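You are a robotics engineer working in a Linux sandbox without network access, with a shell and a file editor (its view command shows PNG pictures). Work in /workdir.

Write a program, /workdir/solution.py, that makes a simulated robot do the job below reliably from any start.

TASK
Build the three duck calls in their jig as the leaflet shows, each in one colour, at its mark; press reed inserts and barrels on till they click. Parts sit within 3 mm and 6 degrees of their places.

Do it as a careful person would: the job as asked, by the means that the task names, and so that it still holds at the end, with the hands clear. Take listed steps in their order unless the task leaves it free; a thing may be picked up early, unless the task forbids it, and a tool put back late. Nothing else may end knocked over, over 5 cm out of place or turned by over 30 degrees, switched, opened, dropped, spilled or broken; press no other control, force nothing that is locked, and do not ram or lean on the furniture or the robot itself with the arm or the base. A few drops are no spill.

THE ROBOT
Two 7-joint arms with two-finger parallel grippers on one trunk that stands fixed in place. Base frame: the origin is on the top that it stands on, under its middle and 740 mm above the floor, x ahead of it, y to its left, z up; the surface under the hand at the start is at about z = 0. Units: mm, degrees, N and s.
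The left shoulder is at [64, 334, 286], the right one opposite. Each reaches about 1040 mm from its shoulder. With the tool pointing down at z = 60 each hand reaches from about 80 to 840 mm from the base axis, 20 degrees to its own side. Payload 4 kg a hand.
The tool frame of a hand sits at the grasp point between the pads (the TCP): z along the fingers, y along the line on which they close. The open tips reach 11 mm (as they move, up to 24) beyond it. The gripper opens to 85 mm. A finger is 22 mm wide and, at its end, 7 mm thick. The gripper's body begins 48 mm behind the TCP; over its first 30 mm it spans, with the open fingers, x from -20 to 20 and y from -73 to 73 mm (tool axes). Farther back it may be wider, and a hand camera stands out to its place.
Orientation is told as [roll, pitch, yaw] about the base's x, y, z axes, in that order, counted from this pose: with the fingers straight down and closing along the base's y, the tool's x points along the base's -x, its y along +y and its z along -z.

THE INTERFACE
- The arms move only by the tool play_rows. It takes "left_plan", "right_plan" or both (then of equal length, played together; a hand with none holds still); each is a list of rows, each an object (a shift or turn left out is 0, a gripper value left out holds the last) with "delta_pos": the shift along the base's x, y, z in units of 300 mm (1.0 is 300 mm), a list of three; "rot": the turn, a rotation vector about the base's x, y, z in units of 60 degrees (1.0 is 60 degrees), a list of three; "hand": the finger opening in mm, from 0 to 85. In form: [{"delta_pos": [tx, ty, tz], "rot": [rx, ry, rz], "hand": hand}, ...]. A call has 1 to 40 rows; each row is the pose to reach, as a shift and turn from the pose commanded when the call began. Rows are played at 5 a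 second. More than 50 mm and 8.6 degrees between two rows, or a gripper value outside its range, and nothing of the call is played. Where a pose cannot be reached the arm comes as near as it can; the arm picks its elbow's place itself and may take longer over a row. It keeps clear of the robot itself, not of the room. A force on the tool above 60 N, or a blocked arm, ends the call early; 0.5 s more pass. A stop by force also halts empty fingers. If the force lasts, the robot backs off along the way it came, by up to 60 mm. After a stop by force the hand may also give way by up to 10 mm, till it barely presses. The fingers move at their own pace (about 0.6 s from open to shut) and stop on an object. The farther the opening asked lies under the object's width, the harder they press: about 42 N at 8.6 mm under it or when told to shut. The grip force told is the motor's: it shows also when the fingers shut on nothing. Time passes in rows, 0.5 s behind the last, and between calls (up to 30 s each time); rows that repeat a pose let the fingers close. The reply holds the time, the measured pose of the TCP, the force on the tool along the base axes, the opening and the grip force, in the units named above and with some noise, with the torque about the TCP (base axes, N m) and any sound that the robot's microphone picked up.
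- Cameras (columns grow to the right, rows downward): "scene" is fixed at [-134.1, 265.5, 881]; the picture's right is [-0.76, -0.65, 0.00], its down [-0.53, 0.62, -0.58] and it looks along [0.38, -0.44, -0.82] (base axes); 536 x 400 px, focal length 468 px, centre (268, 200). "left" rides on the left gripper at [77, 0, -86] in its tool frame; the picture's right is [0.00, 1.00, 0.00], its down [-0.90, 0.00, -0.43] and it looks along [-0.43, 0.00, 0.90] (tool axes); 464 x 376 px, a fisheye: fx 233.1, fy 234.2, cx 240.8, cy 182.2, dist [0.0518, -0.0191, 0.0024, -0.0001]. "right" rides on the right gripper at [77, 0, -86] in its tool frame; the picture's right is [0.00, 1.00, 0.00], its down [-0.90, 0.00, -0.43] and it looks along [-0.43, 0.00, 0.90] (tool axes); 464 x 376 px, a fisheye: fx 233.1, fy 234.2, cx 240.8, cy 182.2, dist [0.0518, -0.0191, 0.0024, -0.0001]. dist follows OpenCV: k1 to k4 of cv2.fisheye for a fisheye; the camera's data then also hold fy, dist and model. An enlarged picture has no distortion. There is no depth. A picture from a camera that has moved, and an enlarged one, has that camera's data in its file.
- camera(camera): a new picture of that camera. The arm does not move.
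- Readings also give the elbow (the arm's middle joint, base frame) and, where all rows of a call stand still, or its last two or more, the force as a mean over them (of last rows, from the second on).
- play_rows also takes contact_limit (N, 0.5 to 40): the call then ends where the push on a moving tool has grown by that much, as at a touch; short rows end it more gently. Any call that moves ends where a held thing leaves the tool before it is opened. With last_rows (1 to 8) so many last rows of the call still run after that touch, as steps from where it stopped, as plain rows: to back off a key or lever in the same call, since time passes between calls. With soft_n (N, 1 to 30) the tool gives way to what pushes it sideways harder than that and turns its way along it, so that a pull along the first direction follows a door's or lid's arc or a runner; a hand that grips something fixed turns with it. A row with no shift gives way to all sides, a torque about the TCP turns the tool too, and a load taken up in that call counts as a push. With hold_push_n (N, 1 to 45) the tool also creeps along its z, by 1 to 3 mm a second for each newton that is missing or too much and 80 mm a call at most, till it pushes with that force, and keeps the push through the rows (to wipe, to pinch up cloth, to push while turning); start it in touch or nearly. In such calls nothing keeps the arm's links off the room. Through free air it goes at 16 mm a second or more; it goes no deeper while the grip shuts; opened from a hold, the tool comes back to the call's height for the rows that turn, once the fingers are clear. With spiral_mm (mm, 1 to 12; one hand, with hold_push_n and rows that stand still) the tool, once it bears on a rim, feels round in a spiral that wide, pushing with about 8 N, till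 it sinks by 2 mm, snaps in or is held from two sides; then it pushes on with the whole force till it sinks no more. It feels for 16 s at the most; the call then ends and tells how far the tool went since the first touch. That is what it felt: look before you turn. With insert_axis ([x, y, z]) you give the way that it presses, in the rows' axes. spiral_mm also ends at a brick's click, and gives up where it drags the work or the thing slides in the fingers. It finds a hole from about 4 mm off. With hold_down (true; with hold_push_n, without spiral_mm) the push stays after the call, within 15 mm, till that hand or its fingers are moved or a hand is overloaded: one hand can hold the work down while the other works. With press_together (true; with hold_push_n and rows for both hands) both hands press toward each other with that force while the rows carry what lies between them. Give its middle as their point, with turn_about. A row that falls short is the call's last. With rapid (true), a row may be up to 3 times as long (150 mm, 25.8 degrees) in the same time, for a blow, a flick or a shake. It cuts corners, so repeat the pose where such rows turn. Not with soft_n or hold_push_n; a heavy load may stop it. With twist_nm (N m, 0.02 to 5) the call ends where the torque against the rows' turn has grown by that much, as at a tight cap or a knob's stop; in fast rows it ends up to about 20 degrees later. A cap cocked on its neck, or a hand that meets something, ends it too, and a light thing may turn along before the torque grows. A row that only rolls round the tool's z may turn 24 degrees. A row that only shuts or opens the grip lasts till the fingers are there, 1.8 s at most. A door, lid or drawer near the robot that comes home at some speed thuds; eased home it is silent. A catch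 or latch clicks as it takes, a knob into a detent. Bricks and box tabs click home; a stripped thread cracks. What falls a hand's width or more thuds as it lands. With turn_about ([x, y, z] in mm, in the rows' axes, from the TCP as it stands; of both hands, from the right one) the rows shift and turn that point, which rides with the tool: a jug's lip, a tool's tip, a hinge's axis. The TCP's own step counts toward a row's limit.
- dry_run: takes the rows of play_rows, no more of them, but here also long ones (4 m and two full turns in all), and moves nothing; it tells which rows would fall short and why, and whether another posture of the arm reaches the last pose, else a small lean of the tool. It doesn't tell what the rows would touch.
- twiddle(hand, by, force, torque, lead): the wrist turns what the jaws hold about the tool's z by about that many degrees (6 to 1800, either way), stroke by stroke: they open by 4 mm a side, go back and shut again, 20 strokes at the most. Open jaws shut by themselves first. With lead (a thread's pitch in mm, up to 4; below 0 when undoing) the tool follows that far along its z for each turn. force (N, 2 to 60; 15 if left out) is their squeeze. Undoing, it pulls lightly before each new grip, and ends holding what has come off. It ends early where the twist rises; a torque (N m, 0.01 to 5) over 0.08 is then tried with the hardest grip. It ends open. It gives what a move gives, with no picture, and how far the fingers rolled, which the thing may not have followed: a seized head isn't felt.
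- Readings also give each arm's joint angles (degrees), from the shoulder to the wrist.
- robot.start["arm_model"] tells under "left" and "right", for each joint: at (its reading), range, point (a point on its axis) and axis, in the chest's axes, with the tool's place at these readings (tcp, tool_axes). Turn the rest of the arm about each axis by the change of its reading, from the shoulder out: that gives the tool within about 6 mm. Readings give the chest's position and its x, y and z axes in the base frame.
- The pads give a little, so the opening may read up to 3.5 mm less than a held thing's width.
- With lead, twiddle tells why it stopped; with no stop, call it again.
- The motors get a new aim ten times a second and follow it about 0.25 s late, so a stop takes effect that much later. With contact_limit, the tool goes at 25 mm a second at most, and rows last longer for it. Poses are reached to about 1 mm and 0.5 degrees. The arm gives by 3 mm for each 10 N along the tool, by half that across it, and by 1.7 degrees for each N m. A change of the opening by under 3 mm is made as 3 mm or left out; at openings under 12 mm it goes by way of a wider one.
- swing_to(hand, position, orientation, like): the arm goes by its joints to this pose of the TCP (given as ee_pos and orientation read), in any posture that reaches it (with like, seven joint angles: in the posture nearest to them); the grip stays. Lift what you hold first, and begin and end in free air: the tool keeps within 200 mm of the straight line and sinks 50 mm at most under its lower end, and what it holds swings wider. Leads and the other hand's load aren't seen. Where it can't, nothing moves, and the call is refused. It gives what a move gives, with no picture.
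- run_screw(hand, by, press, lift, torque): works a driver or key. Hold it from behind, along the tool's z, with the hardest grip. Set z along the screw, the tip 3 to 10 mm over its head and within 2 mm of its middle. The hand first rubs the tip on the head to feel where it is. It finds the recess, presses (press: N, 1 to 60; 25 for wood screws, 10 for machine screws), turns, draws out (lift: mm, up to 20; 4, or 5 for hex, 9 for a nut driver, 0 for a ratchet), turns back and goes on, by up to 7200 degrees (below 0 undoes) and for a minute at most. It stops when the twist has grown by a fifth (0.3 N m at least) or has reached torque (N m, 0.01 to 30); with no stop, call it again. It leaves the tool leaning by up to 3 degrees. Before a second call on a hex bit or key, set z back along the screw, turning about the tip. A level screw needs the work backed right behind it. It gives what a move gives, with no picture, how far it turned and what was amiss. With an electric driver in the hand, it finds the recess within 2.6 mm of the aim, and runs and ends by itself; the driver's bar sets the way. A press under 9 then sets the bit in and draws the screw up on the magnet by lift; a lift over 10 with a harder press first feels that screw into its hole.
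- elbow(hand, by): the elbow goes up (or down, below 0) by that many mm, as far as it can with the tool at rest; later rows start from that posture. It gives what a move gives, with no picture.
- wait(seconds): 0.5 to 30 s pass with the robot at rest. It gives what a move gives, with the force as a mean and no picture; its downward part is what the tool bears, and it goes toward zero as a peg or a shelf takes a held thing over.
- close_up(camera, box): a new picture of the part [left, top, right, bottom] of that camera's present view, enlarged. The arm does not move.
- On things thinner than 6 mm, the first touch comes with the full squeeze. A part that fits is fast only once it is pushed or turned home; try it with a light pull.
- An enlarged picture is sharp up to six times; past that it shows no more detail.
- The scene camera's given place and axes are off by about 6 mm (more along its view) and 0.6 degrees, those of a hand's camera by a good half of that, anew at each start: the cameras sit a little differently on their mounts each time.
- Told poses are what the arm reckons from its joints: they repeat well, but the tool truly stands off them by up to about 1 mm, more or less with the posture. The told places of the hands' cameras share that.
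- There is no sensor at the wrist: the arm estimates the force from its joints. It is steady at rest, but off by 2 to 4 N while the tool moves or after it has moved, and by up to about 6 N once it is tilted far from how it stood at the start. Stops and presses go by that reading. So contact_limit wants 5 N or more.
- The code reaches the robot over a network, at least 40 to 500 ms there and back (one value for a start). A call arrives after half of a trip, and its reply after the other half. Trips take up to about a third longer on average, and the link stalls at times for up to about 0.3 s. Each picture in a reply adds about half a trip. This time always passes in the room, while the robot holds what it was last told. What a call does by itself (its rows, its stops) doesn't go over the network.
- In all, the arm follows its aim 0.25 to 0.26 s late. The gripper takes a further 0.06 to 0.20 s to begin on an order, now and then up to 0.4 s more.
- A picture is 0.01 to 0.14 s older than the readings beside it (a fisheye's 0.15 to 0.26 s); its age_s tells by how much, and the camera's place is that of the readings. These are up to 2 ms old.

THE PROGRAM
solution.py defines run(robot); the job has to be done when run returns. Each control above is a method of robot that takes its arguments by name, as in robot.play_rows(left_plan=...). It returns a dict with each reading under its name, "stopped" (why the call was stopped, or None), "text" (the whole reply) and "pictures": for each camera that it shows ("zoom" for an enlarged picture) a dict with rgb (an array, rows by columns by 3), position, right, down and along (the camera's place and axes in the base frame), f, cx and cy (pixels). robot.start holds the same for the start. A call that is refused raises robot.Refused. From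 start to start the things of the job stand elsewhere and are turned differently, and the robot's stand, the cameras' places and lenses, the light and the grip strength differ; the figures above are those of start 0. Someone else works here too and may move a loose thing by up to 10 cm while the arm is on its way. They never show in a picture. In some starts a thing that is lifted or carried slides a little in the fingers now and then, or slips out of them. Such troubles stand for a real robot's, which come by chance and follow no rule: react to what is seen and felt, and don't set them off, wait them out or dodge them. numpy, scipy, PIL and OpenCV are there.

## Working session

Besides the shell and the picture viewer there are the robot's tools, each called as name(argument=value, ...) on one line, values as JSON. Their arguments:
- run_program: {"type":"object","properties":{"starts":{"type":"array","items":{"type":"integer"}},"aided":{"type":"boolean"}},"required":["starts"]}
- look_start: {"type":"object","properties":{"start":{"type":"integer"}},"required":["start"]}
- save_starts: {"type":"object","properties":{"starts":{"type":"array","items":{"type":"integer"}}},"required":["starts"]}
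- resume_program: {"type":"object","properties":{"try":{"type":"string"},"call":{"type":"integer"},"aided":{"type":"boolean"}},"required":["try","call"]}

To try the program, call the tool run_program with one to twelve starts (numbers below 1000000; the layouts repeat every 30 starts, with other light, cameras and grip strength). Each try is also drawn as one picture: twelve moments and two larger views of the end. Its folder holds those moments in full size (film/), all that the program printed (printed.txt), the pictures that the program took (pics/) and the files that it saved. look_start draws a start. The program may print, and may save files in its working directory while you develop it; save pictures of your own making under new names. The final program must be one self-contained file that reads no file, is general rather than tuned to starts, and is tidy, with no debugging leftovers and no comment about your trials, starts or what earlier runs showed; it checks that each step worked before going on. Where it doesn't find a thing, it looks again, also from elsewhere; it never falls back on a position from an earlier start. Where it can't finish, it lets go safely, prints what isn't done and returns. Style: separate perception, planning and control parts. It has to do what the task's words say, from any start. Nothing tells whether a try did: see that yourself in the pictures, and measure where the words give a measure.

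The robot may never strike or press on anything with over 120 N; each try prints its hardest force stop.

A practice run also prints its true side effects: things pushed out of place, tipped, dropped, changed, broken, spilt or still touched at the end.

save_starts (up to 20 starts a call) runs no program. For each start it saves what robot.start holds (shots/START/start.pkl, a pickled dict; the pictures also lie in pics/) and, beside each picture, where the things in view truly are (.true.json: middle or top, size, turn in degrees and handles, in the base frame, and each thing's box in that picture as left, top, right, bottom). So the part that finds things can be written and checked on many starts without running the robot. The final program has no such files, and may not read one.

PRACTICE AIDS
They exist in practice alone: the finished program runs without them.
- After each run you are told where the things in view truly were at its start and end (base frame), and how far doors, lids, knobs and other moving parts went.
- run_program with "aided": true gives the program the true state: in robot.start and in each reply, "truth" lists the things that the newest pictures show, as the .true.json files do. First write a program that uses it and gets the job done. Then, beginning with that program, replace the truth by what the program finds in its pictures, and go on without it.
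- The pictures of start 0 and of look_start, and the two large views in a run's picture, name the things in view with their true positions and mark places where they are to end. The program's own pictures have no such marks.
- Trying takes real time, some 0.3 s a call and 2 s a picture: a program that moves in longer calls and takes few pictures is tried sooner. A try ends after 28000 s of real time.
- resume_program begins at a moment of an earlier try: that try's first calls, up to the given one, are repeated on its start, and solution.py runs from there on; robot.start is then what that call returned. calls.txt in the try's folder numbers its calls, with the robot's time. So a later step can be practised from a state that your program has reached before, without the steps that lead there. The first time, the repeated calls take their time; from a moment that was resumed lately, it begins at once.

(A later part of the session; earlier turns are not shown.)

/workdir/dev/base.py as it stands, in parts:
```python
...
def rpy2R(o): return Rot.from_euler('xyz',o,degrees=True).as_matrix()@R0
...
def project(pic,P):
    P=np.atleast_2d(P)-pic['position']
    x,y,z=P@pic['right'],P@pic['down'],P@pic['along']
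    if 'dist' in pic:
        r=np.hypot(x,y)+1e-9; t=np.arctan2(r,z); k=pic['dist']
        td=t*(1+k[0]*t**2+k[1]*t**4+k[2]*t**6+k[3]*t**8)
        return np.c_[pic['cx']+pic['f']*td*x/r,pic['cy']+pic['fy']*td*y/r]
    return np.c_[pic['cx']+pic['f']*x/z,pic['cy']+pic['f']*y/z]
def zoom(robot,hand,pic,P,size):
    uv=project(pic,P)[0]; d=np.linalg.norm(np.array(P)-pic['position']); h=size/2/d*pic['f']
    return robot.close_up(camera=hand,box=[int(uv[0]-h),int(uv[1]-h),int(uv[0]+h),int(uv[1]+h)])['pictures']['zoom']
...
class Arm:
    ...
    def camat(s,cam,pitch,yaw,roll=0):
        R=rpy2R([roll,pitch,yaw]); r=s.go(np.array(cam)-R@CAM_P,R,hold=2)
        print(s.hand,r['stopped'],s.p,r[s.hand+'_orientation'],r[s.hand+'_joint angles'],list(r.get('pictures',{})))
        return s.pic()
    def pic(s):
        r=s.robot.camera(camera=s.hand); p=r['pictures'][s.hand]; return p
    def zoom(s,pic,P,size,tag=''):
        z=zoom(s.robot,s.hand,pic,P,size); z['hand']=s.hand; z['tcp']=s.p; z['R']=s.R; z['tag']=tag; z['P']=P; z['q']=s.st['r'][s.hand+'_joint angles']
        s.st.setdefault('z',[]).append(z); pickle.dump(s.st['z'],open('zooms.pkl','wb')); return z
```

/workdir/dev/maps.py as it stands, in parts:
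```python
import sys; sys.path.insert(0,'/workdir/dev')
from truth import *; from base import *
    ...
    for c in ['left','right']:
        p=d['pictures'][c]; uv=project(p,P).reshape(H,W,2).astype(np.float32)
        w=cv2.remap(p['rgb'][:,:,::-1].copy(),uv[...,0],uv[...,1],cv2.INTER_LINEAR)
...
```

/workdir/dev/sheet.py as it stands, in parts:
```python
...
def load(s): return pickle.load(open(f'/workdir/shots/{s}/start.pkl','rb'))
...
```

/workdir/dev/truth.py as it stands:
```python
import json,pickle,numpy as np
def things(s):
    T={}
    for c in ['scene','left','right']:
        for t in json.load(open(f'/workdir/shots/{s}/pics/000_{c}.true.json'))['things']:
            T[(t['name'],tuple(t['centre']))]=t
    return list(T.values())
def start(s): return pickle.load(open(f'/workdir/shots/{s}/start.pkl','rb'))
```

View /workdir/view/a.png

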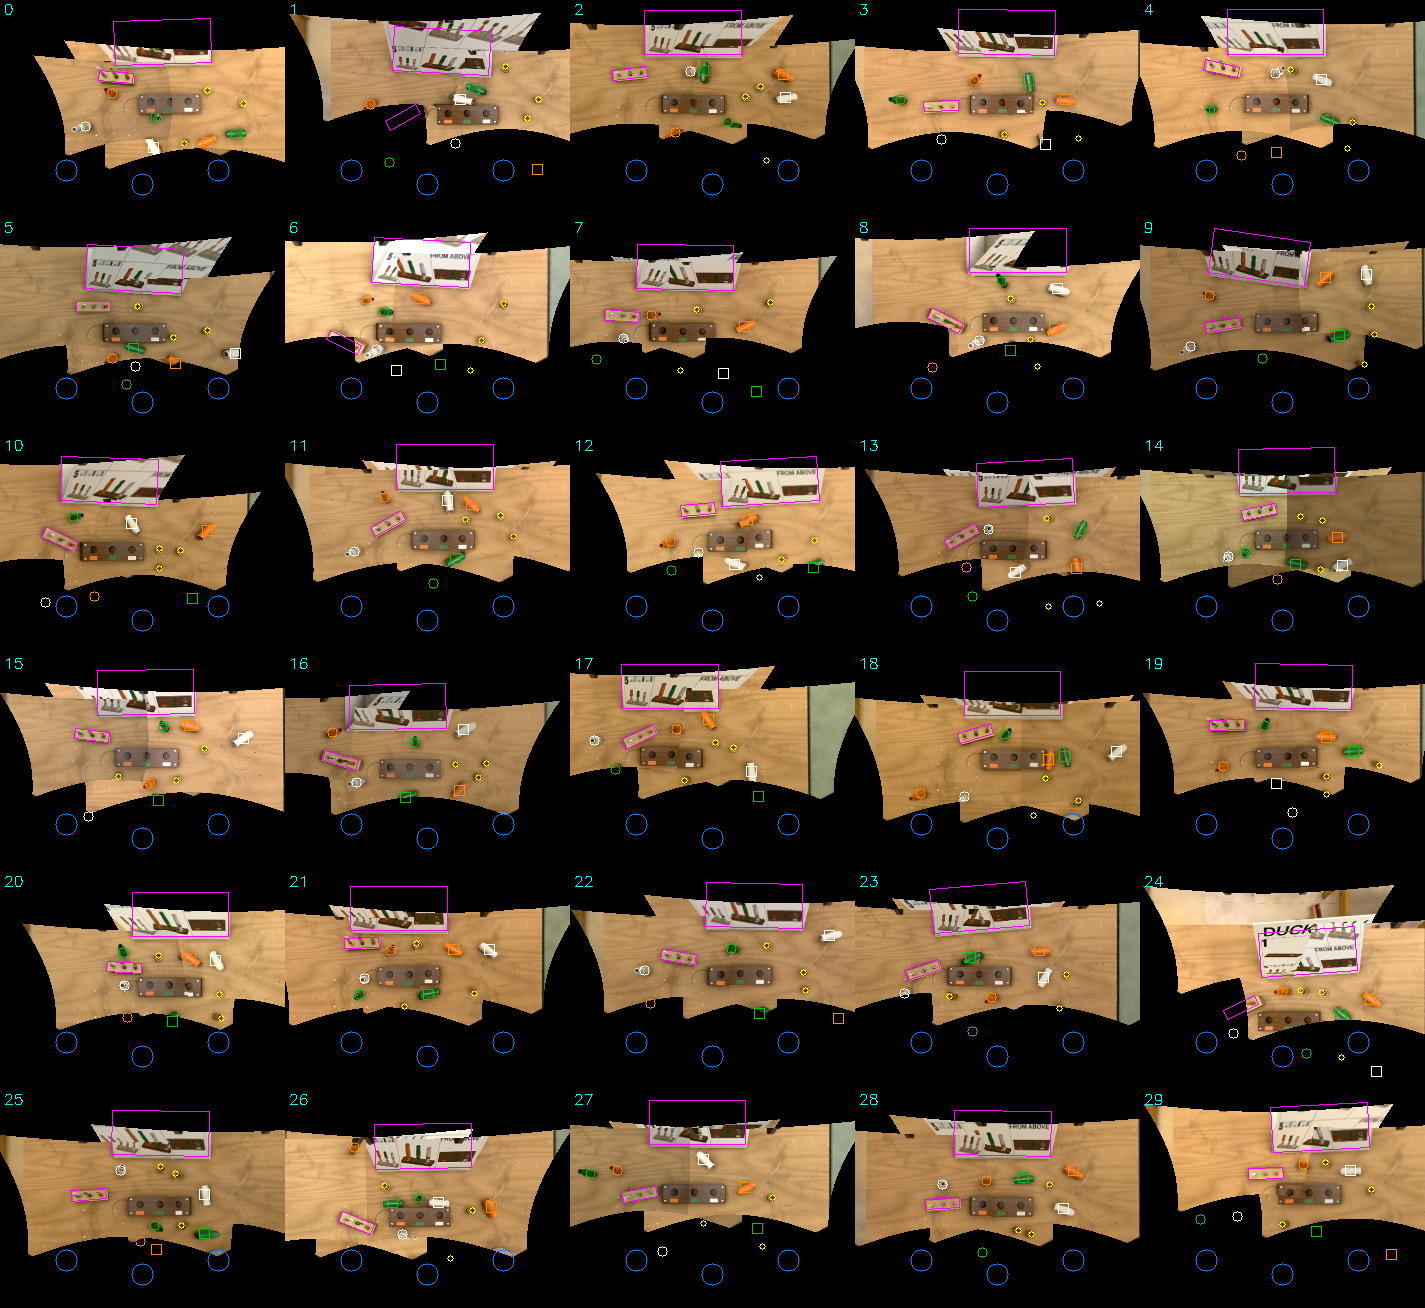

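```bash
cd /workdir; cat > dev/kin0.py <<'E'
import sys; sys.path.insert(0,'/workdir/dev')
from truth import *; from base import *
np.set_printoptions(precision=3,suppress=True,linewidth=160)
def fk(m,q,chest):
    R=np.eye(3); t=np.zeros(3); pts=[]; axs=[]
    for p,a,q0,qi in zip(m['point'],m['axis'],m['at'],q):
        p=np.array(p); a=np.array(a)/np.linalg.norm(a)
        pts.append(R@p+t+chest); axs.append(R@a)
        Q=Rot.from_rotvec(a*np.radians(qi-q0)).as_matrix()
        t=t+R@(p-Q@p); R=R@Q
    return np.array(pts),np.array(axs),R@np.array(m['tcp'])+t+chest,R@np.array(m['tool_axes']).T
if __name__=='__main__':
  for s in (0,1):
    d=start(s)
    for h in ['left','right']:
        pts,axs,p,R=fk(d['arm_model'][h],np.zeros(7),np.array(d['chest position']))
        print(h,np.c_[pts,axs],p,R,sep='\n') if s==0 else print(p)
  d0=start(0)
  for s in range(1,6):
    d=start(s)
    for h in ['left','right']:
        pts,axs,p,R=fk(d0['arm_model'][h],d[h+'_joint angles'],np.array(d0['chest position']))
        print(s,h,p-d[h+'_ee_pos'],d[h+'_joint angles'])
  ims=[]
  for s in (4,5,6,9,12,23):
    d=start(s); pic=d['pictures']['scene']; im=pic['rgb'][:,:,::-1].copy()
    for z in range(0,1001,100):
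        u=project(pic,[0,0,z])[0]; cv2.circle(im,u.astype(int),2,(0,0,255),-1)
    cv2.putText(im,str(s),(3,14),0,.5,(255,255,0),1); ims.append(im)
  cv2.imwrite('view/a.png',np.vstack([np.hstack(ims[:3]),np.hstack(ims[3:])]))
E
python3 dev/kin0.py
```

```text
left
[[  59.9    330.     157.6      0.       0.      -1.   ]
 [  59.927  335.381  285.9      0.       1.       0.   ]
 [  59.921  341.739  496.281    0.       0.       1.   ]
 [  59.919  335.36   706.643    0.       1.      -0.   ]
 [  59.851  329.011  915.056   -0.       0.       1.   ]
 [  59.924  328.828 1020.975   -0.       1.      -0.   ]
 [  59.929  328.678 1188.375    0.       0.       1.   ]]
[  59.944  328.696 1330.475]
[[-1.  0.  0.]
 [-0. -1.  0.]
 [ 0.  0.  1.]]
right
[[  59.9   -330.     157.6      0.       0.       1.   ]
 [  59.899 -335.413  285.9     -0.       1.       0.   ]
 [  59.902 -341.715  496.342   -0.       0.      -1.   ]
 [  59.956 -335.275  706.691    0.       1.       0.   ]
 [  59.968 -328.924  915.122   -0.       0.      -1.   ]
 [  59.989 -328.802 1021.041    0.       1.       0.   ]
 [  59.984 -328.613 1188.544   -0.       0.      -1.   ]]
[  59.989 -328.62  1330.545]
[[-1. -0.  0.]
 [ 0. -1. -0.]
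 [ 0. -0.  1.]]
[  59.601  328.388 1330.389]
[  60.017 -328.849 1330.446]
1 left [-0.582  0.073  0.018] [13.3, 35.0, -26.5, 66.5, 15.0, 81.7, 142.4]
1 right [-0.359 -0.171 -0.043] [56.9, 25.7, 83.5, 106.1, -26.9, 72.8, -145.7]
2 left [-0.297 -0.056 -0.03 ] [-44.7, 29.0, -72.0, 81.8, 27.5, 88.6, 154.5]
2 right [-0.47   0.434 -0.482] [8.6, 24.4, -30.8, 89.3, 13.0, 69.9, 138.4]
3 left [0.049 0.508 0.106] [-6.5, 14.8, -33.5, 99.1, 8.7, 68.8, 150.7]
3 right [ 0.038  0.119 -0.232] [-16.9, 31.7, -51.4, 87.3, 25.4, 73.3, 142.3]
4 left [ 0.342 -0.192  0.558] [-8.8, 16.2, -38.7, 96.9, 10.7, 70.4, 147.7]
4 right [-0.029 -0.133  0.148] [-34.8, 29.9, -73.1, 80.3, 28.5, 90.2, 144.3]
5 left [-0.757 -0.173 -0.039] [-41.1, 26.5, -72.2, 85.0, 25.2, 86.6, 149.3]
5 right [-0.321  0.024 -0.069] [41.4, 20.0, -3.3, 90.3, 1.2, 69.8, 135.0]
```

View /workdir/view/a.png

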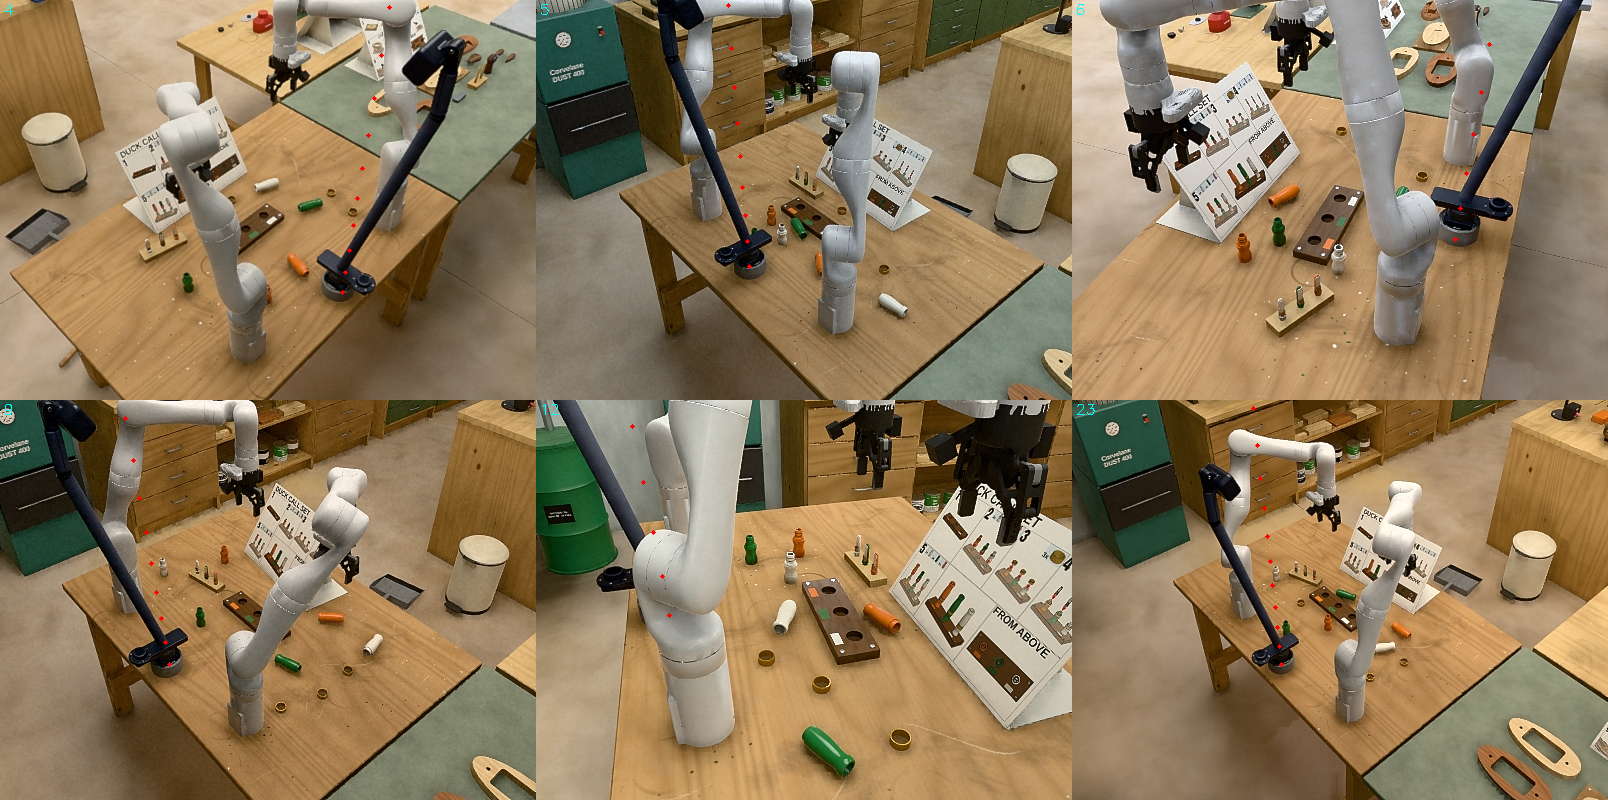

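```bash
cd /workdir; cat > dev/tri.py <<'E'
import sys; sys.path.insert(0,'/workdir/dev')
from truth import *; from base import *
np.set_printoptions(precision=0,suppress=True,linewidth=160)
def ray(pic,u,v):
    d=pic['along']+pic['right']*(u-pic['cx'])/pic['f']+pic['down']*(v-pic['cy'])/pic['f']; return pic['position'],d/np.linalg.norm(d)
def hit(s,u,v,n,c):
    o,d=ray(start(s)['pictures']['scene'],u,v); n=np.array(n,float); return o+d*((c-o@n)/(d@n))
for u,v in [(360,193),(440,212),(394,198),(505,5),(384,232),(365,232),(404,232)]: print('pole6',hit(6,u,v,[0,1,0],0))
for u,v in [(130,262),(186,236),(166,244),(66,75),(55,10),(92,30)]: print('pole9',hit(9,u,v,[0,1,0],0))
for s,pts in [(6,[(149,243),(228,158),(176,62)]),(9,[(322,211),(346,192),(242,155),(277,83),(367,135)]),(5,[(368,232),(392,213),(280,168)]),(12,[(467,327),(353,193),(425,77)])]:
    lf=[t for t in things(s) if 'leaflet' in t['name']][0]; a=np.radians(lf['yaw']); u=np.array([np.cos(a),np.sin(a),0]); v=np.array([-u[1],u[0],0]); c=np.array(lf['centre']); c[2]=0
    for p in pts:
        print(s,p,[(np.array([u,v,[0,0,1]])@(hit(s,*p,u,c@u+sg*210)-c)) for sg in (1,-1)],np.array([u,v,[0,0,1]])@(hit(s,*p,[0,0,1],0)-c))
E
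python3 dev/tri.py
cat >> dev/base.py <<'E'
AXES={'left':np.array([[0,0,-1],[0,1,0],[0,0,1],[0,1,0],[0,0,1],[0,1,0],[0,0,1.]]),'right':np.array([[0,0,1],[0,1,0],[0,0,-1],[0,1,0],[0,0,-1],[0,1,0],[0,0,-1.]])}
def PTS(h):
    s=1 if h=='left' else -1
    return np.array([[60,330*s,157.6],[60,335.4*s,285.9],[60,341.7*s,496.3],[60,335.3*s,706.7],[60,329*s,915.1],[60,328.8*s,1021],[60,328.65*s,1188.4],[60,328.65*s,1330.5]])
LIM=np.array([[-175,175],[-126,126],[-175,175],[2,145],[-175,175],[-117,117],[-175,175.]])
def fk(h,q):
    R=np.eye(3); t=np.zeros(3); pts=[]; axs=[]; P=PTS(h)
    for p,a,qi in zip(P,AXES[h],q):
        pts.append(R@p+t); axs.append(R@a)
        Q=cv2.Rodrigues(a*np.radians(qi))[0]
        t=t+R@(p-Q@p); R=R@Q
    return np.array(pts),np.array(axs),R@P[7]+t,R@np.diag([-1.,-1,1])
def natural(h,p,R):
    from scipy.optimize import least_squares
    s=-1 if h=='left' else 1
    w=np.array(p)-309.5*R[:,2]; az=np.degrees(np.arctan2(w[1]+330*s,w[0]-60))
    best=None
    for q7 in (-90,90):
        def f(q):
            _,_,t,Q=fk(h,q); return np.r_[t-p,200*cv2.Rodrigues(Q@R.T)[0].ravel(),0.05*q[2]]
        r=least_squares(f,[s*az,20,0,90,0,70,q7],bounds=LIM.T)
        if best is None or r.cost<best.cost: best=r
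    return best.x,best.cost
E
cat dev/base.py > solution.py; cat >> solution.py <<'E'
def run(robot):
    np.set_printoptions(precision=0,suppress=True,linewidth=160)
    st={'r':robot.start}; L=Arm(robot,'left',st); A=Arm(robot,'right',st)
    log=[]
    def sw(A,p,o):
        q,c=natural(A.hand,np.array(p,float),rpy2R(o)); t=st['r']['clock']
        st['r']=robot.swing_to(hand=A.hand,position=p,orientation=o,like=[float(v) for v in q]); print('swing',q,st['r'][A.hand+'_joint angles'],st['r']['clock']-t)
    def go(A,p,o):
        q0=st['r'][A.hand+'_joint angles']; p0,R0_=A.p,A.R
        r=A.go(p,rpy2R(o)); q=r[A.hand+'_joint angles']; print(p,o,A.p-p,np.array(q),natural(A.hand,np.array(p,float),rpy2R(o))[0],[v for k,v in r.items() if 'allow' in k or 'short' in k])
        log.append((A.hand,q0,p0,R0_,p,o,q)); pickle.dump(log,open('log.pkl','wb'))
    sw(L,[330,450,350],[0,0,0]); sw(A,[350,-300,350],[0,0,0])
    go(A,[350,-60,200],[0,0,0]); go(A,[350,-60,200],[0,0,90]);go(A,[350,-60,200],[0,0,150]);go(A,[350,-60,200],[0,0,30]); go(A,[350,-60,200],[0,0,-60])
    go(A,[350,-60,200],[0,0,0]); go(A,[350,-60,200],[0,-45,0]); go(A,[350,-60,200],[0,0,0]); go(A,[150,100,150],[0,0,60]); go(A,[350,-60,200],[0,0,0]); go(A,[350,-500,150],[0,0,0]); go(A,[100,-600,150],[0,0,-60]);go(A,[350,-500,150],[0,0,0]);go(A,[350,-300,350],[0,0,0])
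    go(A,[350,-300,150],[0,0,0]);go(A,[250,-300,150],[0,0,0]);go(A,[180,-300,100],[0,40,0]);go(A,[350,-300,150],[0,0,0]);go(A,[350,-300,350],[0,0,0])
    for by in (100,-100,300):
        st['r']=r=robot.elbow(hand='right',by=by); print(r['right_joint angles'],r['right_elbow'],r['clock'])
E
```

```text
pole6 [ 72.   0. 126.]
pole6 [-113.    0.  121.]
pole6 [ -7.   0. 132.]
pole6 [-134.    0.  590.]
pole6 [ 2.  0. 25.]
pole6 [47.  0. 11.]
pole6 [-45.   0.  39.]
pole9 [-122.    0.   98.]
pole9 [72.  0. 80.]
pole9 [ 1.  0. 92.]
pole9 [-160.    0.  718.]
pole9 [-147.    0.  857.]
pole9 [-81.   0. 796.]
6 (149, 243) [array([ 210.,  241., -447.]), array([-210., -108.,   35.])] [-179.  -82.    0.]
6 (228, 158) [array([ 210., -103.,   15.]), array([-210., -330.,  333.])] [230. -92.   0.]
6 (176, 62) [array([210.,  40., 288.]), array([-210., -237.,  510.])] [757. 401.   0.]
9 (322, 211) [array([210., -27., -40.]), array([-210.,  324., -539.])] [243. -55.   0.]
9 (346, 192) [array([210.,  77.,   2.]), array([-210.,  468., -482.])] [208.  79.   0.]
9 (242, 155) [array([ 210., -346.,  338.]), array([-210., -114.,  -20.])] [-186. -127.    0.]
9 (277, 83) [array([ 210., -228.,  537.]), array([-210.,   49.,  253.])] [-584.  296.    0.]
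9 (367, 135) [array([210., 140., 228.]), array([-210.,  555., -172.])] [-29. 377.   0.]
5 (368, 232) [array([210., -33., -42.]), array([-210.,  483., -583.])] [242. -73.   0.]
5 (392, 213) [array([210.,  83., -14.]), array([-210.,  651., -542.])] [221.  69.   0.]
5 (280, 168) [array([ 210., -431.,  382.]), array([-210.,  -91.,   28.])] [-244.  -63.    0.]
12 (467, 327) [array([210., -99.,  10.]), array([-210.,  390., -617.])] [203. -91.   0.]
12 (353, 193) [array([ 210., -334.,  312.]), array([-210.,  -96.,    7.])] [-220.  -90.    0.]
12 (425, 77) [array([ 210., -268.,  438.]), array([-210.,   40.,  269.])] [-880.  533.    0.]
```

run_program(starts=[4])

```text
start 4: the program ran to its end; ended at 81 s after 24 calls; force stops 0; side effects: none; picture: runs/009_start4/film.png
truly, at the start (base frame, mm): orange call bell middle [126.0, 180.0, 37.0], turned -2.0 degrees; brass band middle [499.0, -34.0, 7.0], turned -80.0 degrees; green call bell middle [324.0, 313.0, 37.0], turned -63.0 degrees; brass band middle [268.0, -302.0, 7.0], turned 70.0 degrees; white call bell middle [480.0, 33.0, 37.0], turned 73.0 degrees; brass band middle [156.0, -280.0, 7.0], turned -166.0 degrees; orange reed insert middle [493.0, 218.0, 39.0], turned -102.0 degrees; orange call barrel middle [137.0, 26.0, 16.0], turned -14.0 degrees; green reed insert middle [502.0, 265.0, 39.0], turned -102.0 degrees; green call barrel middle [278.0, -198.0, 16.0], turned -114.0 degrees; white reed insert middle [512.0, 312.0, 39.0], turned -102.0 degrees; white call barrel middle [455.0, -168.0, 16.0], turned 66.0 degrees; reed block middle [502.0, 265.0, 10.0], turned -102.0 degrees; duck call set leaflet middle [661.0, 31.0, 133.0], turned -90.0 degrees
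truly, at the end (base frame, mm): orange call bell middle [126.0, 180.0, 37.0], turned -2.0 degrees; brass band middle [499.0, -34.0, 7.0], turned -80.0 degrees; green call bell middle [324.0, 313.0, 37.0], turned -63.0 degrees; brass band middle [268.0, -302.0, 7.0], turned 70.0 degrees; white call bell middle [480.0, 33.0, 37.0], turned 73.0 degrees; brass band middle [156.0, -280.0, 7.0], turned -166.0 degrees; orange reed insert middle [493.0, 218.0, 39.0], turned -102.0 degrees; orange call barrel middle [137.0, 26.0, 16.0], turned -14.0 degrees; green reed insert middle [502.0, 265.0, 39.0], turned -102.0 degrees; green call barrel middle [278.0, -198.0, 16.0], turned -114.0 degrees; white reed insert middle [512.0, 312.0, 39.0], turned -102.0 degrees; white call barrel middle [455.0, -168.0, 16.0], turned 66.0 degrees; reed block middle [502.0, 265.0, 10.0], turned -102.0 degrees
  81. -122.  104.   72.  117.  175.] [ 43.  19.  -0. 105.   0.  56. -73.] [[360.0, 0.0]]
[350, -60, 200] [0, 0, 30] [-1.  1. -0.] [  -3.   62. -100.  104.   60.   92.  106.] [ 43.  19.  -0. 105.  -0.  56. 167.] [[340.0, -80.0]]
[350, -60, 200] [0, 0, -60] [ 1.  0. -0.] [ -5.  46. -83. 103.  48.  76.  30.] [ 43.  19.  -0. 105.  -0.  56.  77.] [[250.0, -170.0]]
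[350, -60, 200] [0, 0, 0] [-0. -0.  0.] [ -4.  57. -95. 103.  56.  87.  80.] [ 43.  19.  -0. 105.   0.  56. 137.] [[310.0, -110.0]]
[350, -60, 200] [0, -45, 0] [-1.  0.  0.] [ 24.  40. -76. 132.  83.  87.  34.] [ 75.  16.  -0. 133.  73.  45.  44.] [[210.0, -140.0]]
[350, -60, 200] [0, 0, 0] [-0. -0. -0.] [ -5.  56. -94. 104.  56.  85.  82.] [ 43.  19.  -0. 105.   0.  56. 137.] [[310.0, -110.0]]
[150, 100, 150] [0, 0, 60] [1. 1. 1.] [ 36.  64. -91. 100.  65.  87. 105.] [ 78.  28.  -0. 101.   0.  51. 162.] [[360.0, -80.0]]
[350, -60, 200] [0, 0, 0] [-1. -0. -1.] [ -5.  56. -94. 104.  56.  86.  81.] [ 43.  19.  -0. 105.   0.  56. 137.] [[310.0, -110.0]]
[350, -500, 150] [0, 0, 0] [ 0. -0.  0.] [ -77.   73. -108.  119.   66.   97.  134.] [ -31.   17.    0.  120.   -0.   43. -149.] [[360.0, -50.0]]
[100, -600, 150] [0, 0, -60] [-1.  0.  0.] [-130.   74. -115.  129.   61.   98.  116.] [ -82.   10.    0.  130.   -0.   40. -158.] [[360.0, -70.0]]
[350, -500, 150] [0, 0, 0] [ 0. -1.  0.] [ -78.   71. -107.  119.   66.   95.  136.] [ -31.   17.    0.  120.   -0.   43. -149.] [[360.0, -50.0]]
[350, -300, 350] [0, 0, 0] [ 0.  0. -0.] [ -57.   42. -117.  100.   38.  100.  120.] [  6.  -3.   0. 101.   0.  81. 174.] [[350.0, -70.0]]
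[350, -300, 150] [0, 0, 0] [-1.  1. -0.] [-49.  54. -96. 126.  56.  74. 106.] [  6.  12.  -0. 127.  -0.  41. 174.] [[350.0, -90.0]]
[250, -300, 150] [0, 0, 0] [ 0. -0.  1.] [ -56.   47. -108.  141.   50.   68.   97.] [  8.  -0.  -1. 142.  -0.  38. 171.] [[340.0, -120.0]]
[180, -300, 100] [0, 40, 0] [ 0.  1. -1.] [-41.  70. -80. 128.  39.  79. 107.] [  1.  33.  -5. 130.  -2.  56. 175.] [[360.0, -110.0]]
[350, -300, 150] [0, 0, 0] [ 0. -0.  0.] [-50.  53. -96. 126.  56.  74. 107.] [  6.  12.  -0. 127.  -0.  41. 174.] [[350.0, -90.0]]
[350, -300, 350] [0, 0, 0] [-1.  0. -1.] [ -57.   42. -117.  100.   37.   99.  120.] [  6.  -3.   0. 101.   0.  81. 174.] [[350.0, -70.0]]
[-82.1, 12.2, -100.4, 99.7, 12.0, 82.5, 160.1] [59.0, -413.8, 697.8] 75.9
[-57.0, 41.9, -116.7, 99.9, 37.3, 99.6, 120.4] [198.1, -570.2, 602.9] 78.4
[-81.8, 12.2, -100.1, 99.7, 12.1, 82.6, 160.0] [59.0, -413.9, 697.9] 81.0
```

```bash
cd /workdir; head -5 runs/009_start4/printed.txt; ls runs/009_start4; cat runs/009_start4/calls.txt | tr '\n' ';'
```

```text
swing [ -24.   -2.   -0.  101.   -0.   81. -156.] [-22.2, -2.2, 2.0, 100.8, 0.1, 81.2, -155.7] 16.3
swing [  6.  -3.   0. 101.   0.  81. 174.] [-4.5, -2.4, -9.8, 100.9, -0.2, 81.5, 174.9] 4.300000000000001
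[350, -60, 200] [0, 0, 0] [ 1. -1.  1.] [ 24.  21. -25. 104.  10.  57. 127.] [ 43.  19.  -0. 105.   0.  56. 137.] [[360.0, -110.0]]
[350, -60, 200] [0, 0, 90] [-0.  0. -0.] [ -5.  51. -89. 104.  52.  80. 175.] [  43.   19.    0.  105.   -0.   56. -133.] [[360.0, -20.0]]
[350, -60, 200] [0, 0, 150] [-1. -1. -1.] [   5.   81. -122.  104.   72.  117.  175.] [ 43.  19.  -0. 105.   0.  56. -73.] [[360.0, 0.0]]
calls.txt
film
film.png
log.pkl
pics
printed.txt
solution.py
1 16.3 s swing_to;2 20.6 s swing_to;3 23.7 s play_rows;4 27.2 s play_rows;5 29.1 s play_rows;6 32.9 s play_rows;7 36.3 s play_rows;8 38.7 s play_rows;9 41.1 s play_rows;10 43.4 s play_rows;11 46.6 s play_rows;12 49.9 s play_rows;13 53.9 s play_rows;14 56.4 s play_rows;15 59.8 s play_rows;16 63.1 s play_rows;17 65.0 s play_rows;18 67.2 s play_rows;19 69.3 s play_rows;20 71.3 s play_rows;21 73.3 s play_rows;22 75.9 s elbow;23 78.4 s elbow;24 81.0 s elbow;
```

```bash
cd /workdir; python3 - <<'E'
import pickle,cv2,numpy as np
Z=pickle.load(open('runs/008_start0/zooms.pkl','rb'))
ims=[Z[i]['rgb'][:,:,::-1] for i in (1,2,5,6,8,9)]
cv2.imwrite('view/a.png',np.vstack([np.hstack(ims[:3]),np.hstack(ims[3:])]))
E
ls -la --time-style=full-iso runs/008_start0 runs/008_start0/pics | awk '{print $7,$9}' | sed -n '2,16p'
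```

```text
 
00:07:56.851118540 .
00:10:18.371123713 ..
00:00:00.000000000 calls.txt
00:07:56.843118540 film
00:00:00.000000000 film.png
00:07:52.506116224 pics
00:07:52.797377867 printed.txt
00:07:29.353451864 solution.py
00:07:52.523118382 zooms.pkl
 
 
 
00:07:52.506116224 .
00:07:56.851118540 ..
```

View /workdir/view/a.png

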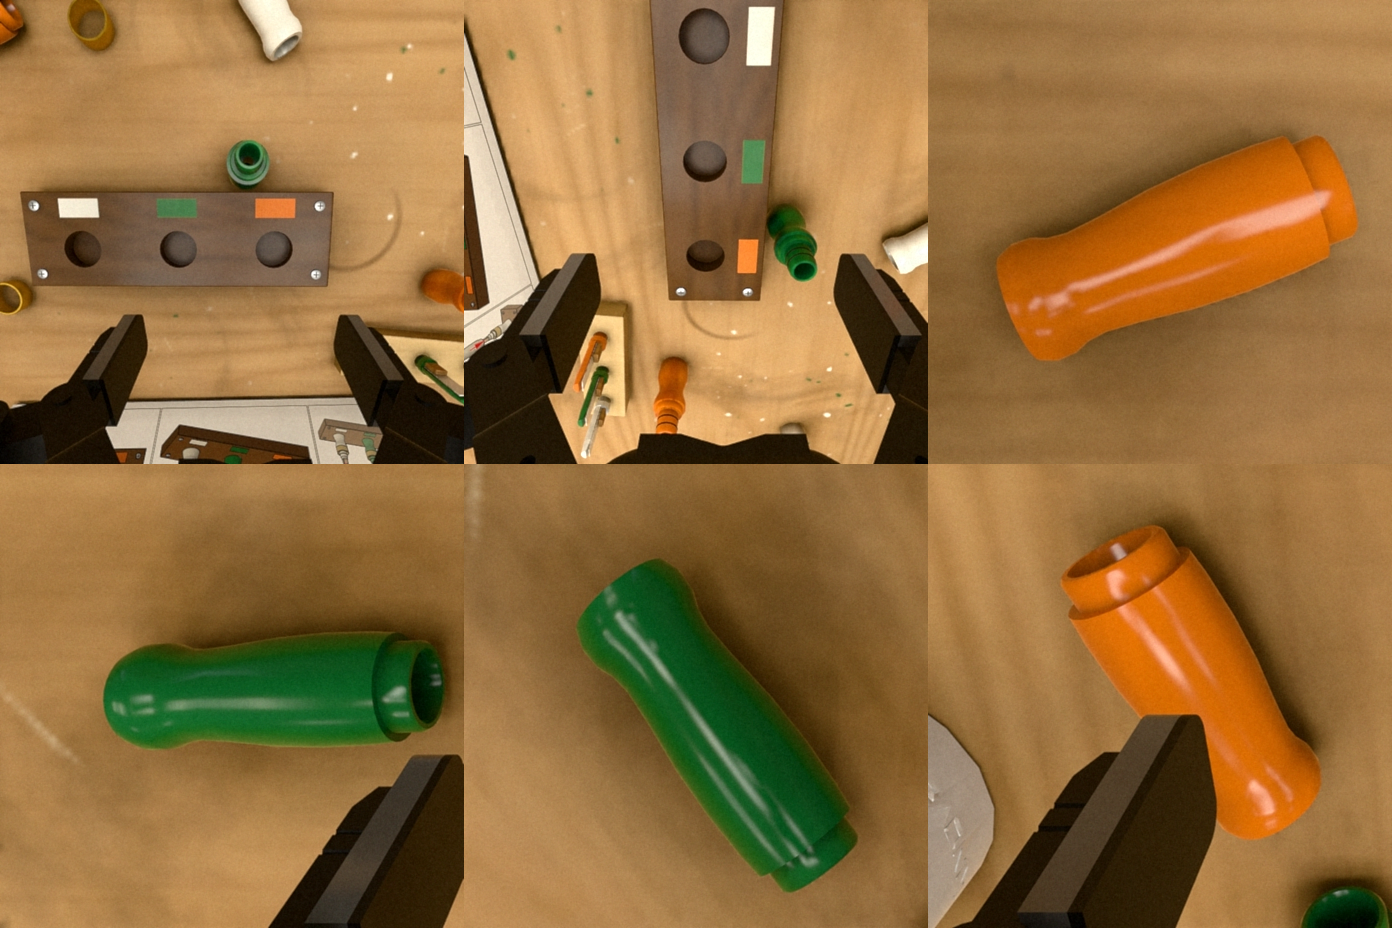

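```bash
cd /workdir; cat dev/base.py > solution.py; cat >> solution.py <<'E'
def run(robot):
    np.set_printoptions(precision=0,suppress=True,linewidth=160)
    st={'r':robot.start}; L=Arm(robot,'left',st); A=Arm(robot,'right',st)
    def sw(A,p,o):
        q,c=natural(A.hand,np.array(p,float),rpy2R(o))
        st['r']=robot.swing_to(hand=A.hand,position=p,orientation=o,like=[float(v) for v in q])
    def look(A,P,d,pitch,yaw,size,tag):
        R=rpy2R([0,pitch,yaw]); v=R@np.array([-np.sin(np.radians(30)),0,np.cos(np.radians(30))]); cam=np.array(P)-d*v
        pic=A.camat(cam,pitch,yaw); A.zoom(pic,P,size,tag); return pic
    J=[350,0,22]
    sw(L,[330,450,350],[0,0,-30]); sw(A,[350,-300,350],[0,0,-30])
    for d,pitch,yaw in [(300,0,0),(280,25,-20),(300,0,-60),(300,-10,-100),(300,15,-160),(300,-15,-10)]:
        look(A,J,d,pitch,yaw,290,'jig')
    for y in (-84,0,84): look(A,[350,y,22],190,10,-10,80,'hole')
    look(A,[278,-198,16],220,28,-24,105,'barrel')
    look(A,[278,-198,16],220,-10,-24,105,'barrel')
    look(A,[278,-198,16],220,-10,-100,105,'barrel')
    look(A,[455,-168,16],220,28,-24,105,'barrel')
    look(A,[268,-302,7],200,28,-60,50,'band')
    look(A,[268,-302,7],200,-20,-100,50,'band')
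    A.go([350,-400,300],rpy2R([0,0,-30]))
    L.go([350,300,300],rpy2R([0,0,0]))
    for d,pitch,yaw in [(300,0,0),(280,25,20),(300,0,60),(300,-10,100),(300,15,160)]:
        look(L,J,d,pitch,yaw,290,'jig')
    L.go([350,200,300],rpy2R([0,0,90]))
    look(L,[324,313,37],230,-30,90,90,'bell'); look(L,[324,313,37],230,10,90,70,'bell'); look(L,[324,313,37],230,-30,50,90,'bell')
    look(L,[502,265,39],230,-25,-12,80,'insert');look(L,[502,265,39],230,10,-12,70,'insert'); look(L,[493,218,39],230,-25,60,80,'insert'); pic=look(L,[502,265,20],260,10,0,190,'block')
    L.go([350,300,300],rpy2R([0,0,0]))
    for g in (85,50,32,16,0):
        L.go([350,300,300],rpy2R([0,0,0]),grip=g,hold=4); pic=L.pic(); L.zoom(pic,L.p,130,'fingers%d'%g); print(st['r']['left_grip_width'])
    A.go([350,-250,300],rpy2R([0,0,30])); A.go([350,-200,330],rpy2R([0,-64,90]))
    for g,yaw in ((85,0),(85,90),(32,90),(0,90)):
        L.go([350,200,200],rpy2R([0,0,yaw]),grip=g,hold=4); pic=A.pic(); z=A.zoom(pic,[350,200,310],330,'hand'); 
E
```

```text
(no output)
```

run_program(starts=[4])

```text
start 4: the program crashed; ended at 126 s after 90 calls; force stops 0; side effects: none; picture: runs/010_start4/film.png
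truly, at the start (base frame, mm): orange call bell middle [126.0, 180.0, 37.0], turned -2.0 degrees; brass band middle [499.0, -34.0, 7.0], turned -80.0 degrees; green call bell middle [324.0, 313.0, 37.0], turned -63.0 degrees; brass band middle [268.0, -302.0, 7.0], turned 70.0 degrees; white call bell middle [480.0, 33.0, 37.0], turned 73.0 degrees; brass band middle [156.0, -280.0, 7.0], turned -166.0 degrees; orange reed insert middle [493.0, 218.0, 39.0], turned -102.0 degrees; orange call barrel middle [137.0, 26.0, 16.0], turned -14.0 degrees; green reed insert middle [502.0, 265.0, 39.0], turned -102.0 degrees; green call barrel middle [278.0, -198.0, 16.0], turned -114.0 degrees; white reed insert middle [512.0, 312.0, 39.0], turned -102.0 degrees; white call barrel middle [455.0, -168.0, 16.0], turned 66.0 degrees; reed block middle [502.0, 265.0, 10.0], turned -102.0 degrees; duck call set leaflet middle [661.0, 31.0, 133.0], turned -90.0 degrees
truly, at the end (base frame, mm): orange call bell middle [126.0, 180.0, 37.0], turned -2.0 degrees; brass band middle [499.0, -34.0, 7.0], turned -80.0 degrees; green call bell middle [324.0, 313.0, 37.0], turned -63.0 degrees; brass band middle [268.0, -302.0, 7.0], turned 70.0 degrees; white call bell middle [480.0, 33.0, 37.0], turned 73.0 degrees; brass band middle [156.0, -280.0, 7.0], turned -166.0 degrees; orange reed insert middle [493.0, 218.0, 39.0], turned -102.0 degrees; orange call barrel middle [137.0, 26.0, 16.0], turned -14.0 degrees; green reed insert middle [502.0, 265.0, 39.0], turned -102.0 degrees; green call barrel middle [278.0, -198.0, 16.0], turned -114.0 degrees; white reed insert middle [512.0, 312.0, 39.0], turned -102.0 degrees; white call barrel middle [455.0, -168.0, 16.0], turned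 66.0 degrees; reed block middle [502.0, 265.0, 10.0], turned -102.0 degrees
3] []
right None [ 277. -251.   81.] [0.4, -19.9, -100.1] [58.8, 27.1, 27.6, 133.8, 4.5, 35.3, 43.5] []
left None [276.  -0. 195.] [-0.2, 0.1, 0.1] [-82.5, -76.3, -59.8, 104.8, -67.4, 114.5, -164.3] []
left None [330.   3. 192.] [-1.0, 16.0, 12.5] [-99.6, -68.9, -76.4, 92.6, -67.5, 117.7, -175.5] []
left None [329.   4. 191.] [-1.1, 15.9, 12.5] [-99.4, -68.9, -76.3, 93.0, -67.5, 117.5, -175.3] []
left None [329.   4. 191.] [-1.6, 15.6, 12.8] [-99.2, -68.9, -76.1, 93.7, -67.8, 117.3, -175.3] []
left None [329.   6. 191.] [-1.5, 15.6, 13.3] [-99.3, -68.8, -76.0, 94.0, -67.7, 117.2, -175.4] []
left None [329.  15. 191.] [-0.9, 14.4, 15.9] [-99.0, -69.7, -73.8, 95.9, -67.4, 117.4, -175.5] []
left None [324. 296. 155.] [-0.2, 10.2, 89.8] [-135.7, -73.0, -58.1, 130.6, -55.2, 111.4, -175.0] []
left None [267. 244. 116.] [0.1, -30.2, 50.2] [-91.3, -106.7, -32.9, 142.5, -54.9, 106.2, -170.8] []
left None [289. 249. 118.] [0.5, -29.2, 40.7] [-91.0, -99.7, -39.5, 144.9, -61.0, 97.8, -160.5] []
left None [485. 269. 157.] [0.1, 9.7, -11.6] [-132.6, -69.3, -81.7, 91.4, -60.5, 102.2, -120.1] []
left None [460. 181. 134.] [4.6, -15.9, 39.1] [-116.2, -98.6, -46.8, 107.2, -81.1, 117.5, -175.3] []
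left None [474. 265. 166.] [-0.1, 9.8, 0.2] [-132.4, -65.8, -84.0, 92.7, -58.2, 101.1, -131.9] []
Traceback (most recent call last):
  File "solution.py", line 107, in run
    L.go([350,300,300],rpy2R([0,0,0]),grip=g,hold=4); pic=L.pic(); L.zoom(pic,L.p,130,'fingers%d'%g); print(st['r']['left_grip_width'])
                                                                   ~~~~~~^^^^^^^^^^^^^^^^^^^^^^^^^^^
  File "solution.py", line 53, in zoom
    z=zoom(s.robot,s.hand,pic,P,size); z['hand']=s.hand; z['tcp']=s.p; z['R']=s.R; z['tag']=tag; z['P']=P; z['q']=s.st['r'][s.hand+'_joint angles']
  File "solution.py", line 17, in zoom
    return robot.close_up(camera=hand,box=[int(uv[0]-h),int(uv[1]-h),int(uv[0]+h),int(uv[1]+h)])['pictures']['zoom']
           ~~~~~~~~~~~~~~^^^^^^^^^^^^^^^^^^^^^^^^^^^^^^^^^^^^^^^^^^^^^^^^^^^^^^^^^^^^^^^^^^^^^^^
Refused: 378 is not a number from 0 to 376
```

```bash
cd /workdir; cat > dev/ctl.py <<'E'
import sys; sys.path.insert(0,'/workdir/dev')
from base import *
np.set_printoptions(precision=0,suppress=True,linewidth=160)
log=pickle.load(open('runs/009_start4/log.pkl','rb'))
def track(h,q,p0,R0_,p,R,par):
    q=np.array(q,float); rv=Rot.from_matrix(R@R0_.T).as_rotvec(); p=np.array(p,float)
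    n=max(1,int(np.ceil(max(np.linalg.norm(p-p0)/40,np.degrees(np.linalg.norm(rv))/7.5))))*2
    for i in range(1,n+1):
        pt=p0+(p-p0)*i/n; Rt=cv2.Rodrigues(rv*i/n)[0]@R0_
        for it in range(2):
            pts,ax,t,Q=fk(h,q); J=np.r_[np.cross(ax,t-pts).T/1000,ax.T]
            e=np.r_[(pt-t)/1000,cv2.Rodrigues(Rt@Q.T)[0].ravel()]
            Ji=J.T@np.linalg.inv(J@J.T+1e-4*np.eye(6))
            mid=LIM.mean(1); half=(LIM[:,1]-LIM[:,0])/2; u=(q-mid)/half
            g=-par[0]*np.sign(u)*np.abs(u)**par[1]
            q=q+np.degrees(Ji@e+(np.eye(7)-Ji@J)@g)
            q=np.clip(q,LIM[:,0],LIM[:,1])
    return q
for par in [(0,1),(0.02,1),(0.05,3),(0.2,7),(0.1,1)]:
    E=[]
    for h,q0,p0,R0_,p,o,q in log:
        qq=track(h,q0,p0,R0_,p,rpy2R(o),par); E.append(np.abs(qq-q).max())
    print(par,np.array(E))
E
python3 dev/ctl.py
```

```text
(0, 1) [ 0.  8. 10. 11.  0.  0.  0.  0.  1.  0.  7.  2.  1.  0.  1.  0.  0.  0.  1.]
(0.02, 1) [ 1.  9.  8. 13. 20. 12. 13. 12. 12. 15. 16. 14. 13.  8.  5.  3.  6.  8.  5.]
(0.05, 3) [ 3.  5.  7. 12. 16.  9. 10.  9.  9. 11. 13. 13. 12.  7.  4.  2.  4.  5.  4.]
(0.2, 7) [ 5. 11.  4. 11. 12.  6.  7.  6.  7.  9.  9. 12. 10.  8.  5.  1.  2.  2.  5.]
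(0.1, 1) [ 4. 10.  3. 47. 49. 38. 39. 39. 34. 43. 43. 43. 36. 20. 17. 14. 20. 24. 14.]
```

```bash
cd /workdir; cat > dev/fit0.py <<'E'
import sys; sys.path.insert(0,'/workdir/dev')
from base import *
from scipy.optimize import least_squares
np.set_printoptions(precision=2,suppress=True,linewidth=160)
class V:
    def __init__(s,pic):
        s.pic=pic; s.img=cv2.GaussianBlur(pic['rgb'].astype(np.float32),(0,0),0.8)
        A=np.array([pic['right'],pic['down'],pic['along']]); u,_,vt=np.linalg.svd(A); s.A=u@vt; s.o=pic['position']; s.f=pic['f']; s.c=np.array([pic['cx'],pic['cy']])
    def pose(s,cal):
        return s.o+cal[:3]@s.A, cv2.Rodrigues(np.radians(cal[3:6]))[0].T@s.A
    def proj(s,P,cal):
        o,A=s.pose(cal); X=(P-o)@A.T; return s.c+s.f*(1+(cal[6] if len(cal)>6 else 0)/100)*X[:,:2]/X[:,2:]-0.5
def edges(img,uv,n,reach):
    t=np.arange(-reach,reach+.01,.5); tan=n[:,::-1]*[1,-1]; prof=0
    for k in (-1.5,0,1.5):
        xy=(uv[:,None]+tan[:,None]*k+n[:,None]*t[None,:,None]).astype(np.float32)
        prof=prof+cv2.remap(img,xy[...,0],xy[...,1],cv2.INTER_LINEAR,borderMode=cv2.BORDER_REPLICATE)/3
    g=np.linalg.norm(prof[:,2:]-prof[:,:-2],axis=2); t=t[1:-1]
    i=np.clip(np.argmax(g*np.exp(-.5*(t/reach)**2),1),1,len(t)-2); k=np.arange(len(i))
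    a,b,c=g[k,i-1],g[k,i],g[k,i+1]; d=np.clip(.5*(a-c)/np.minimum(a-2*b+c,-1e-6),-1,1)
    ok=(uv>3).all(1)&(uv<460).all(1)&(b>=a)&(b>=c)
    return t[i]+d*.5,b*ok
def circle(c,r,n=40):
    a=np.linspace(0,2*np.pi,n,endpoint=False); return np.c_[c[0]+r*np.cos(a),c[1]+r*np.sin(a),np.full(n,c[2])],np.c_[-np.sin(a),np.cos(a),0*a]
def line(a,b,n):
    a,b=np.array(a,float),np.array(b,float); t=np.linspace(.08,.92,n)[:,None]; return a+(b-a)*t,np.tile((b-a)/np.linalg.norm(b-a),(n,1))
def rect(x0,x1,y0,y1,z,n):
    c=[(x0,y0,z),(x1,y0,z),(x1,y1,z),(x0,y1,z)]; return [line(c[i],c[(i+1)%4],n) for i in range(4)]
def overlay(v,uv,off,n,w):
    im=v.pic['rgb'][:,:,::-1].copy()
    for p,k in zip(uv,w): cv2.circle(im,(p*16+.5).astype(int),10,(0,255,0) if k>0 else (255,0,255),-1,cv2.LINE_AA,4)
    return im
def bundle(views,model,x,calof,reaches,prior=None,thr=4):
    for reach in reaches:
        M=[]
        for i,v in enumerate(views):
            P,T,keep=model(x,i,None); uv=v.proj(P,calof(x,i)); d=v.proj(P+T*.1,calof(x,i))-uv; d/=np.linalg.norm(d,axis=1)[:,None]+1e-12; n=d[:,::-1]*[1,-1]
            off,g=edges(v.img,uv,n,reach); M.append((uv+n*off[:,None],n,(g>thr)*1.,keep))
        def res(x):
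            r=[((v.proj(model(x,i,M[i][3])[0],calof(x,i))-M[i][0])*M[i][1]).sum(1)*M[i][2] for i,v in enumerate(views)]
            return np.concatenate(r+([prior(x)] if prior else []))
        s=least_squares(res,x,loss='cauchy',f_scale=max(.4,reach/6),max_nfev=12); x=s.x
    r=res(x); print('median res',np.median(np.abs(r[r!=0])))
    ims=[overlay(v,v.proj(model(x,i,M[i][3])[0],calof(x,i)),None,None,M[i][2]) for i,v in enumerate(views)]
    return x,ims
def show(ims,nc=3,name='a'):
    ims=list(ims)
    while len(ims)%nc: ims.append(np.zeros_like(ims[0]))
    cv2.imwrite(f'/workdir/view/{name}.png',np.vstack([np.hstack(ims[i:i+nc]) for i in range(0,len(ims),nc)]))
E
cat > dev/jigfit.py <<'E'
from fit0 import *
Z=pickle.load(open('/workdir/runs/010_start4/zooms.pkl','rb'))
print([(i,z['hand'][0],z['tag']) for i,z in enumerate(Z)])
v=V(Z[1]); 
def top(v,z,c,half,sc):
    xx,yy=np.meshgrid(np.arange(-half[0],half[0],1/sc),np.arange(-half[1],half[1],1/sc),indexing='ij')
    P=np.c_[c[0]+xx.ravel(),c[1]+yy.ravel(),np.full(xx.size,z)]; uv=v.proj(P,np.zeros(6)).reshape(*xx.shape,2).astype(np.float32)
    im=cv2.remap(v.pic['rgb'][:,:,::-1].copy(),uv[...,0],uv[...,1],cv2.INTER_LINEAR)
    for x in range(-140,141,20): cv2.line(im,(int((x+half[1])*sc),0),(int((x+half[1])*sc),6),(0,0,255)); 
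    return im
cv2.imwrite('/workdir/view/a.png',np.vstack([top(V(Z[i]),22,[350,0],(60,160),2) for i in (1,4)]))
E
cd dev; python3 jigfit.py
```

```text
[(0, 'r', 'jig'), (1, 'r', 'jig'), (2, 'r', 'jig'), (3, 'r', 'jig'), (4, 'r', 'jig'), (5, 'r', 'jig'), (6, 'r', 'hole'), (7, 'r', 'hole'), (8, 'r', 'hole'), (9, 'r', 'barrel'), (10, 'r', 'barrel'), (11, 'r', 'barrel'), (12, 'r', 'barrel'), (13, 'r', 'band'), (14, 'r', 'band'), (15, 'l', 'jig'), (16, 'l', 'jig'), (17, 'l', 'jig'), (18, 'l', 'jig'), (19, 'l', 'jig'), (20, 'l', 'bell'), (21, 'l', 'bell'), (22, 'l', 'bell'), (23, 'l', 'insert'), (24, 'l', 'insert'), (25, 'l', 'insert'), (26, 'l', 'block')]
```

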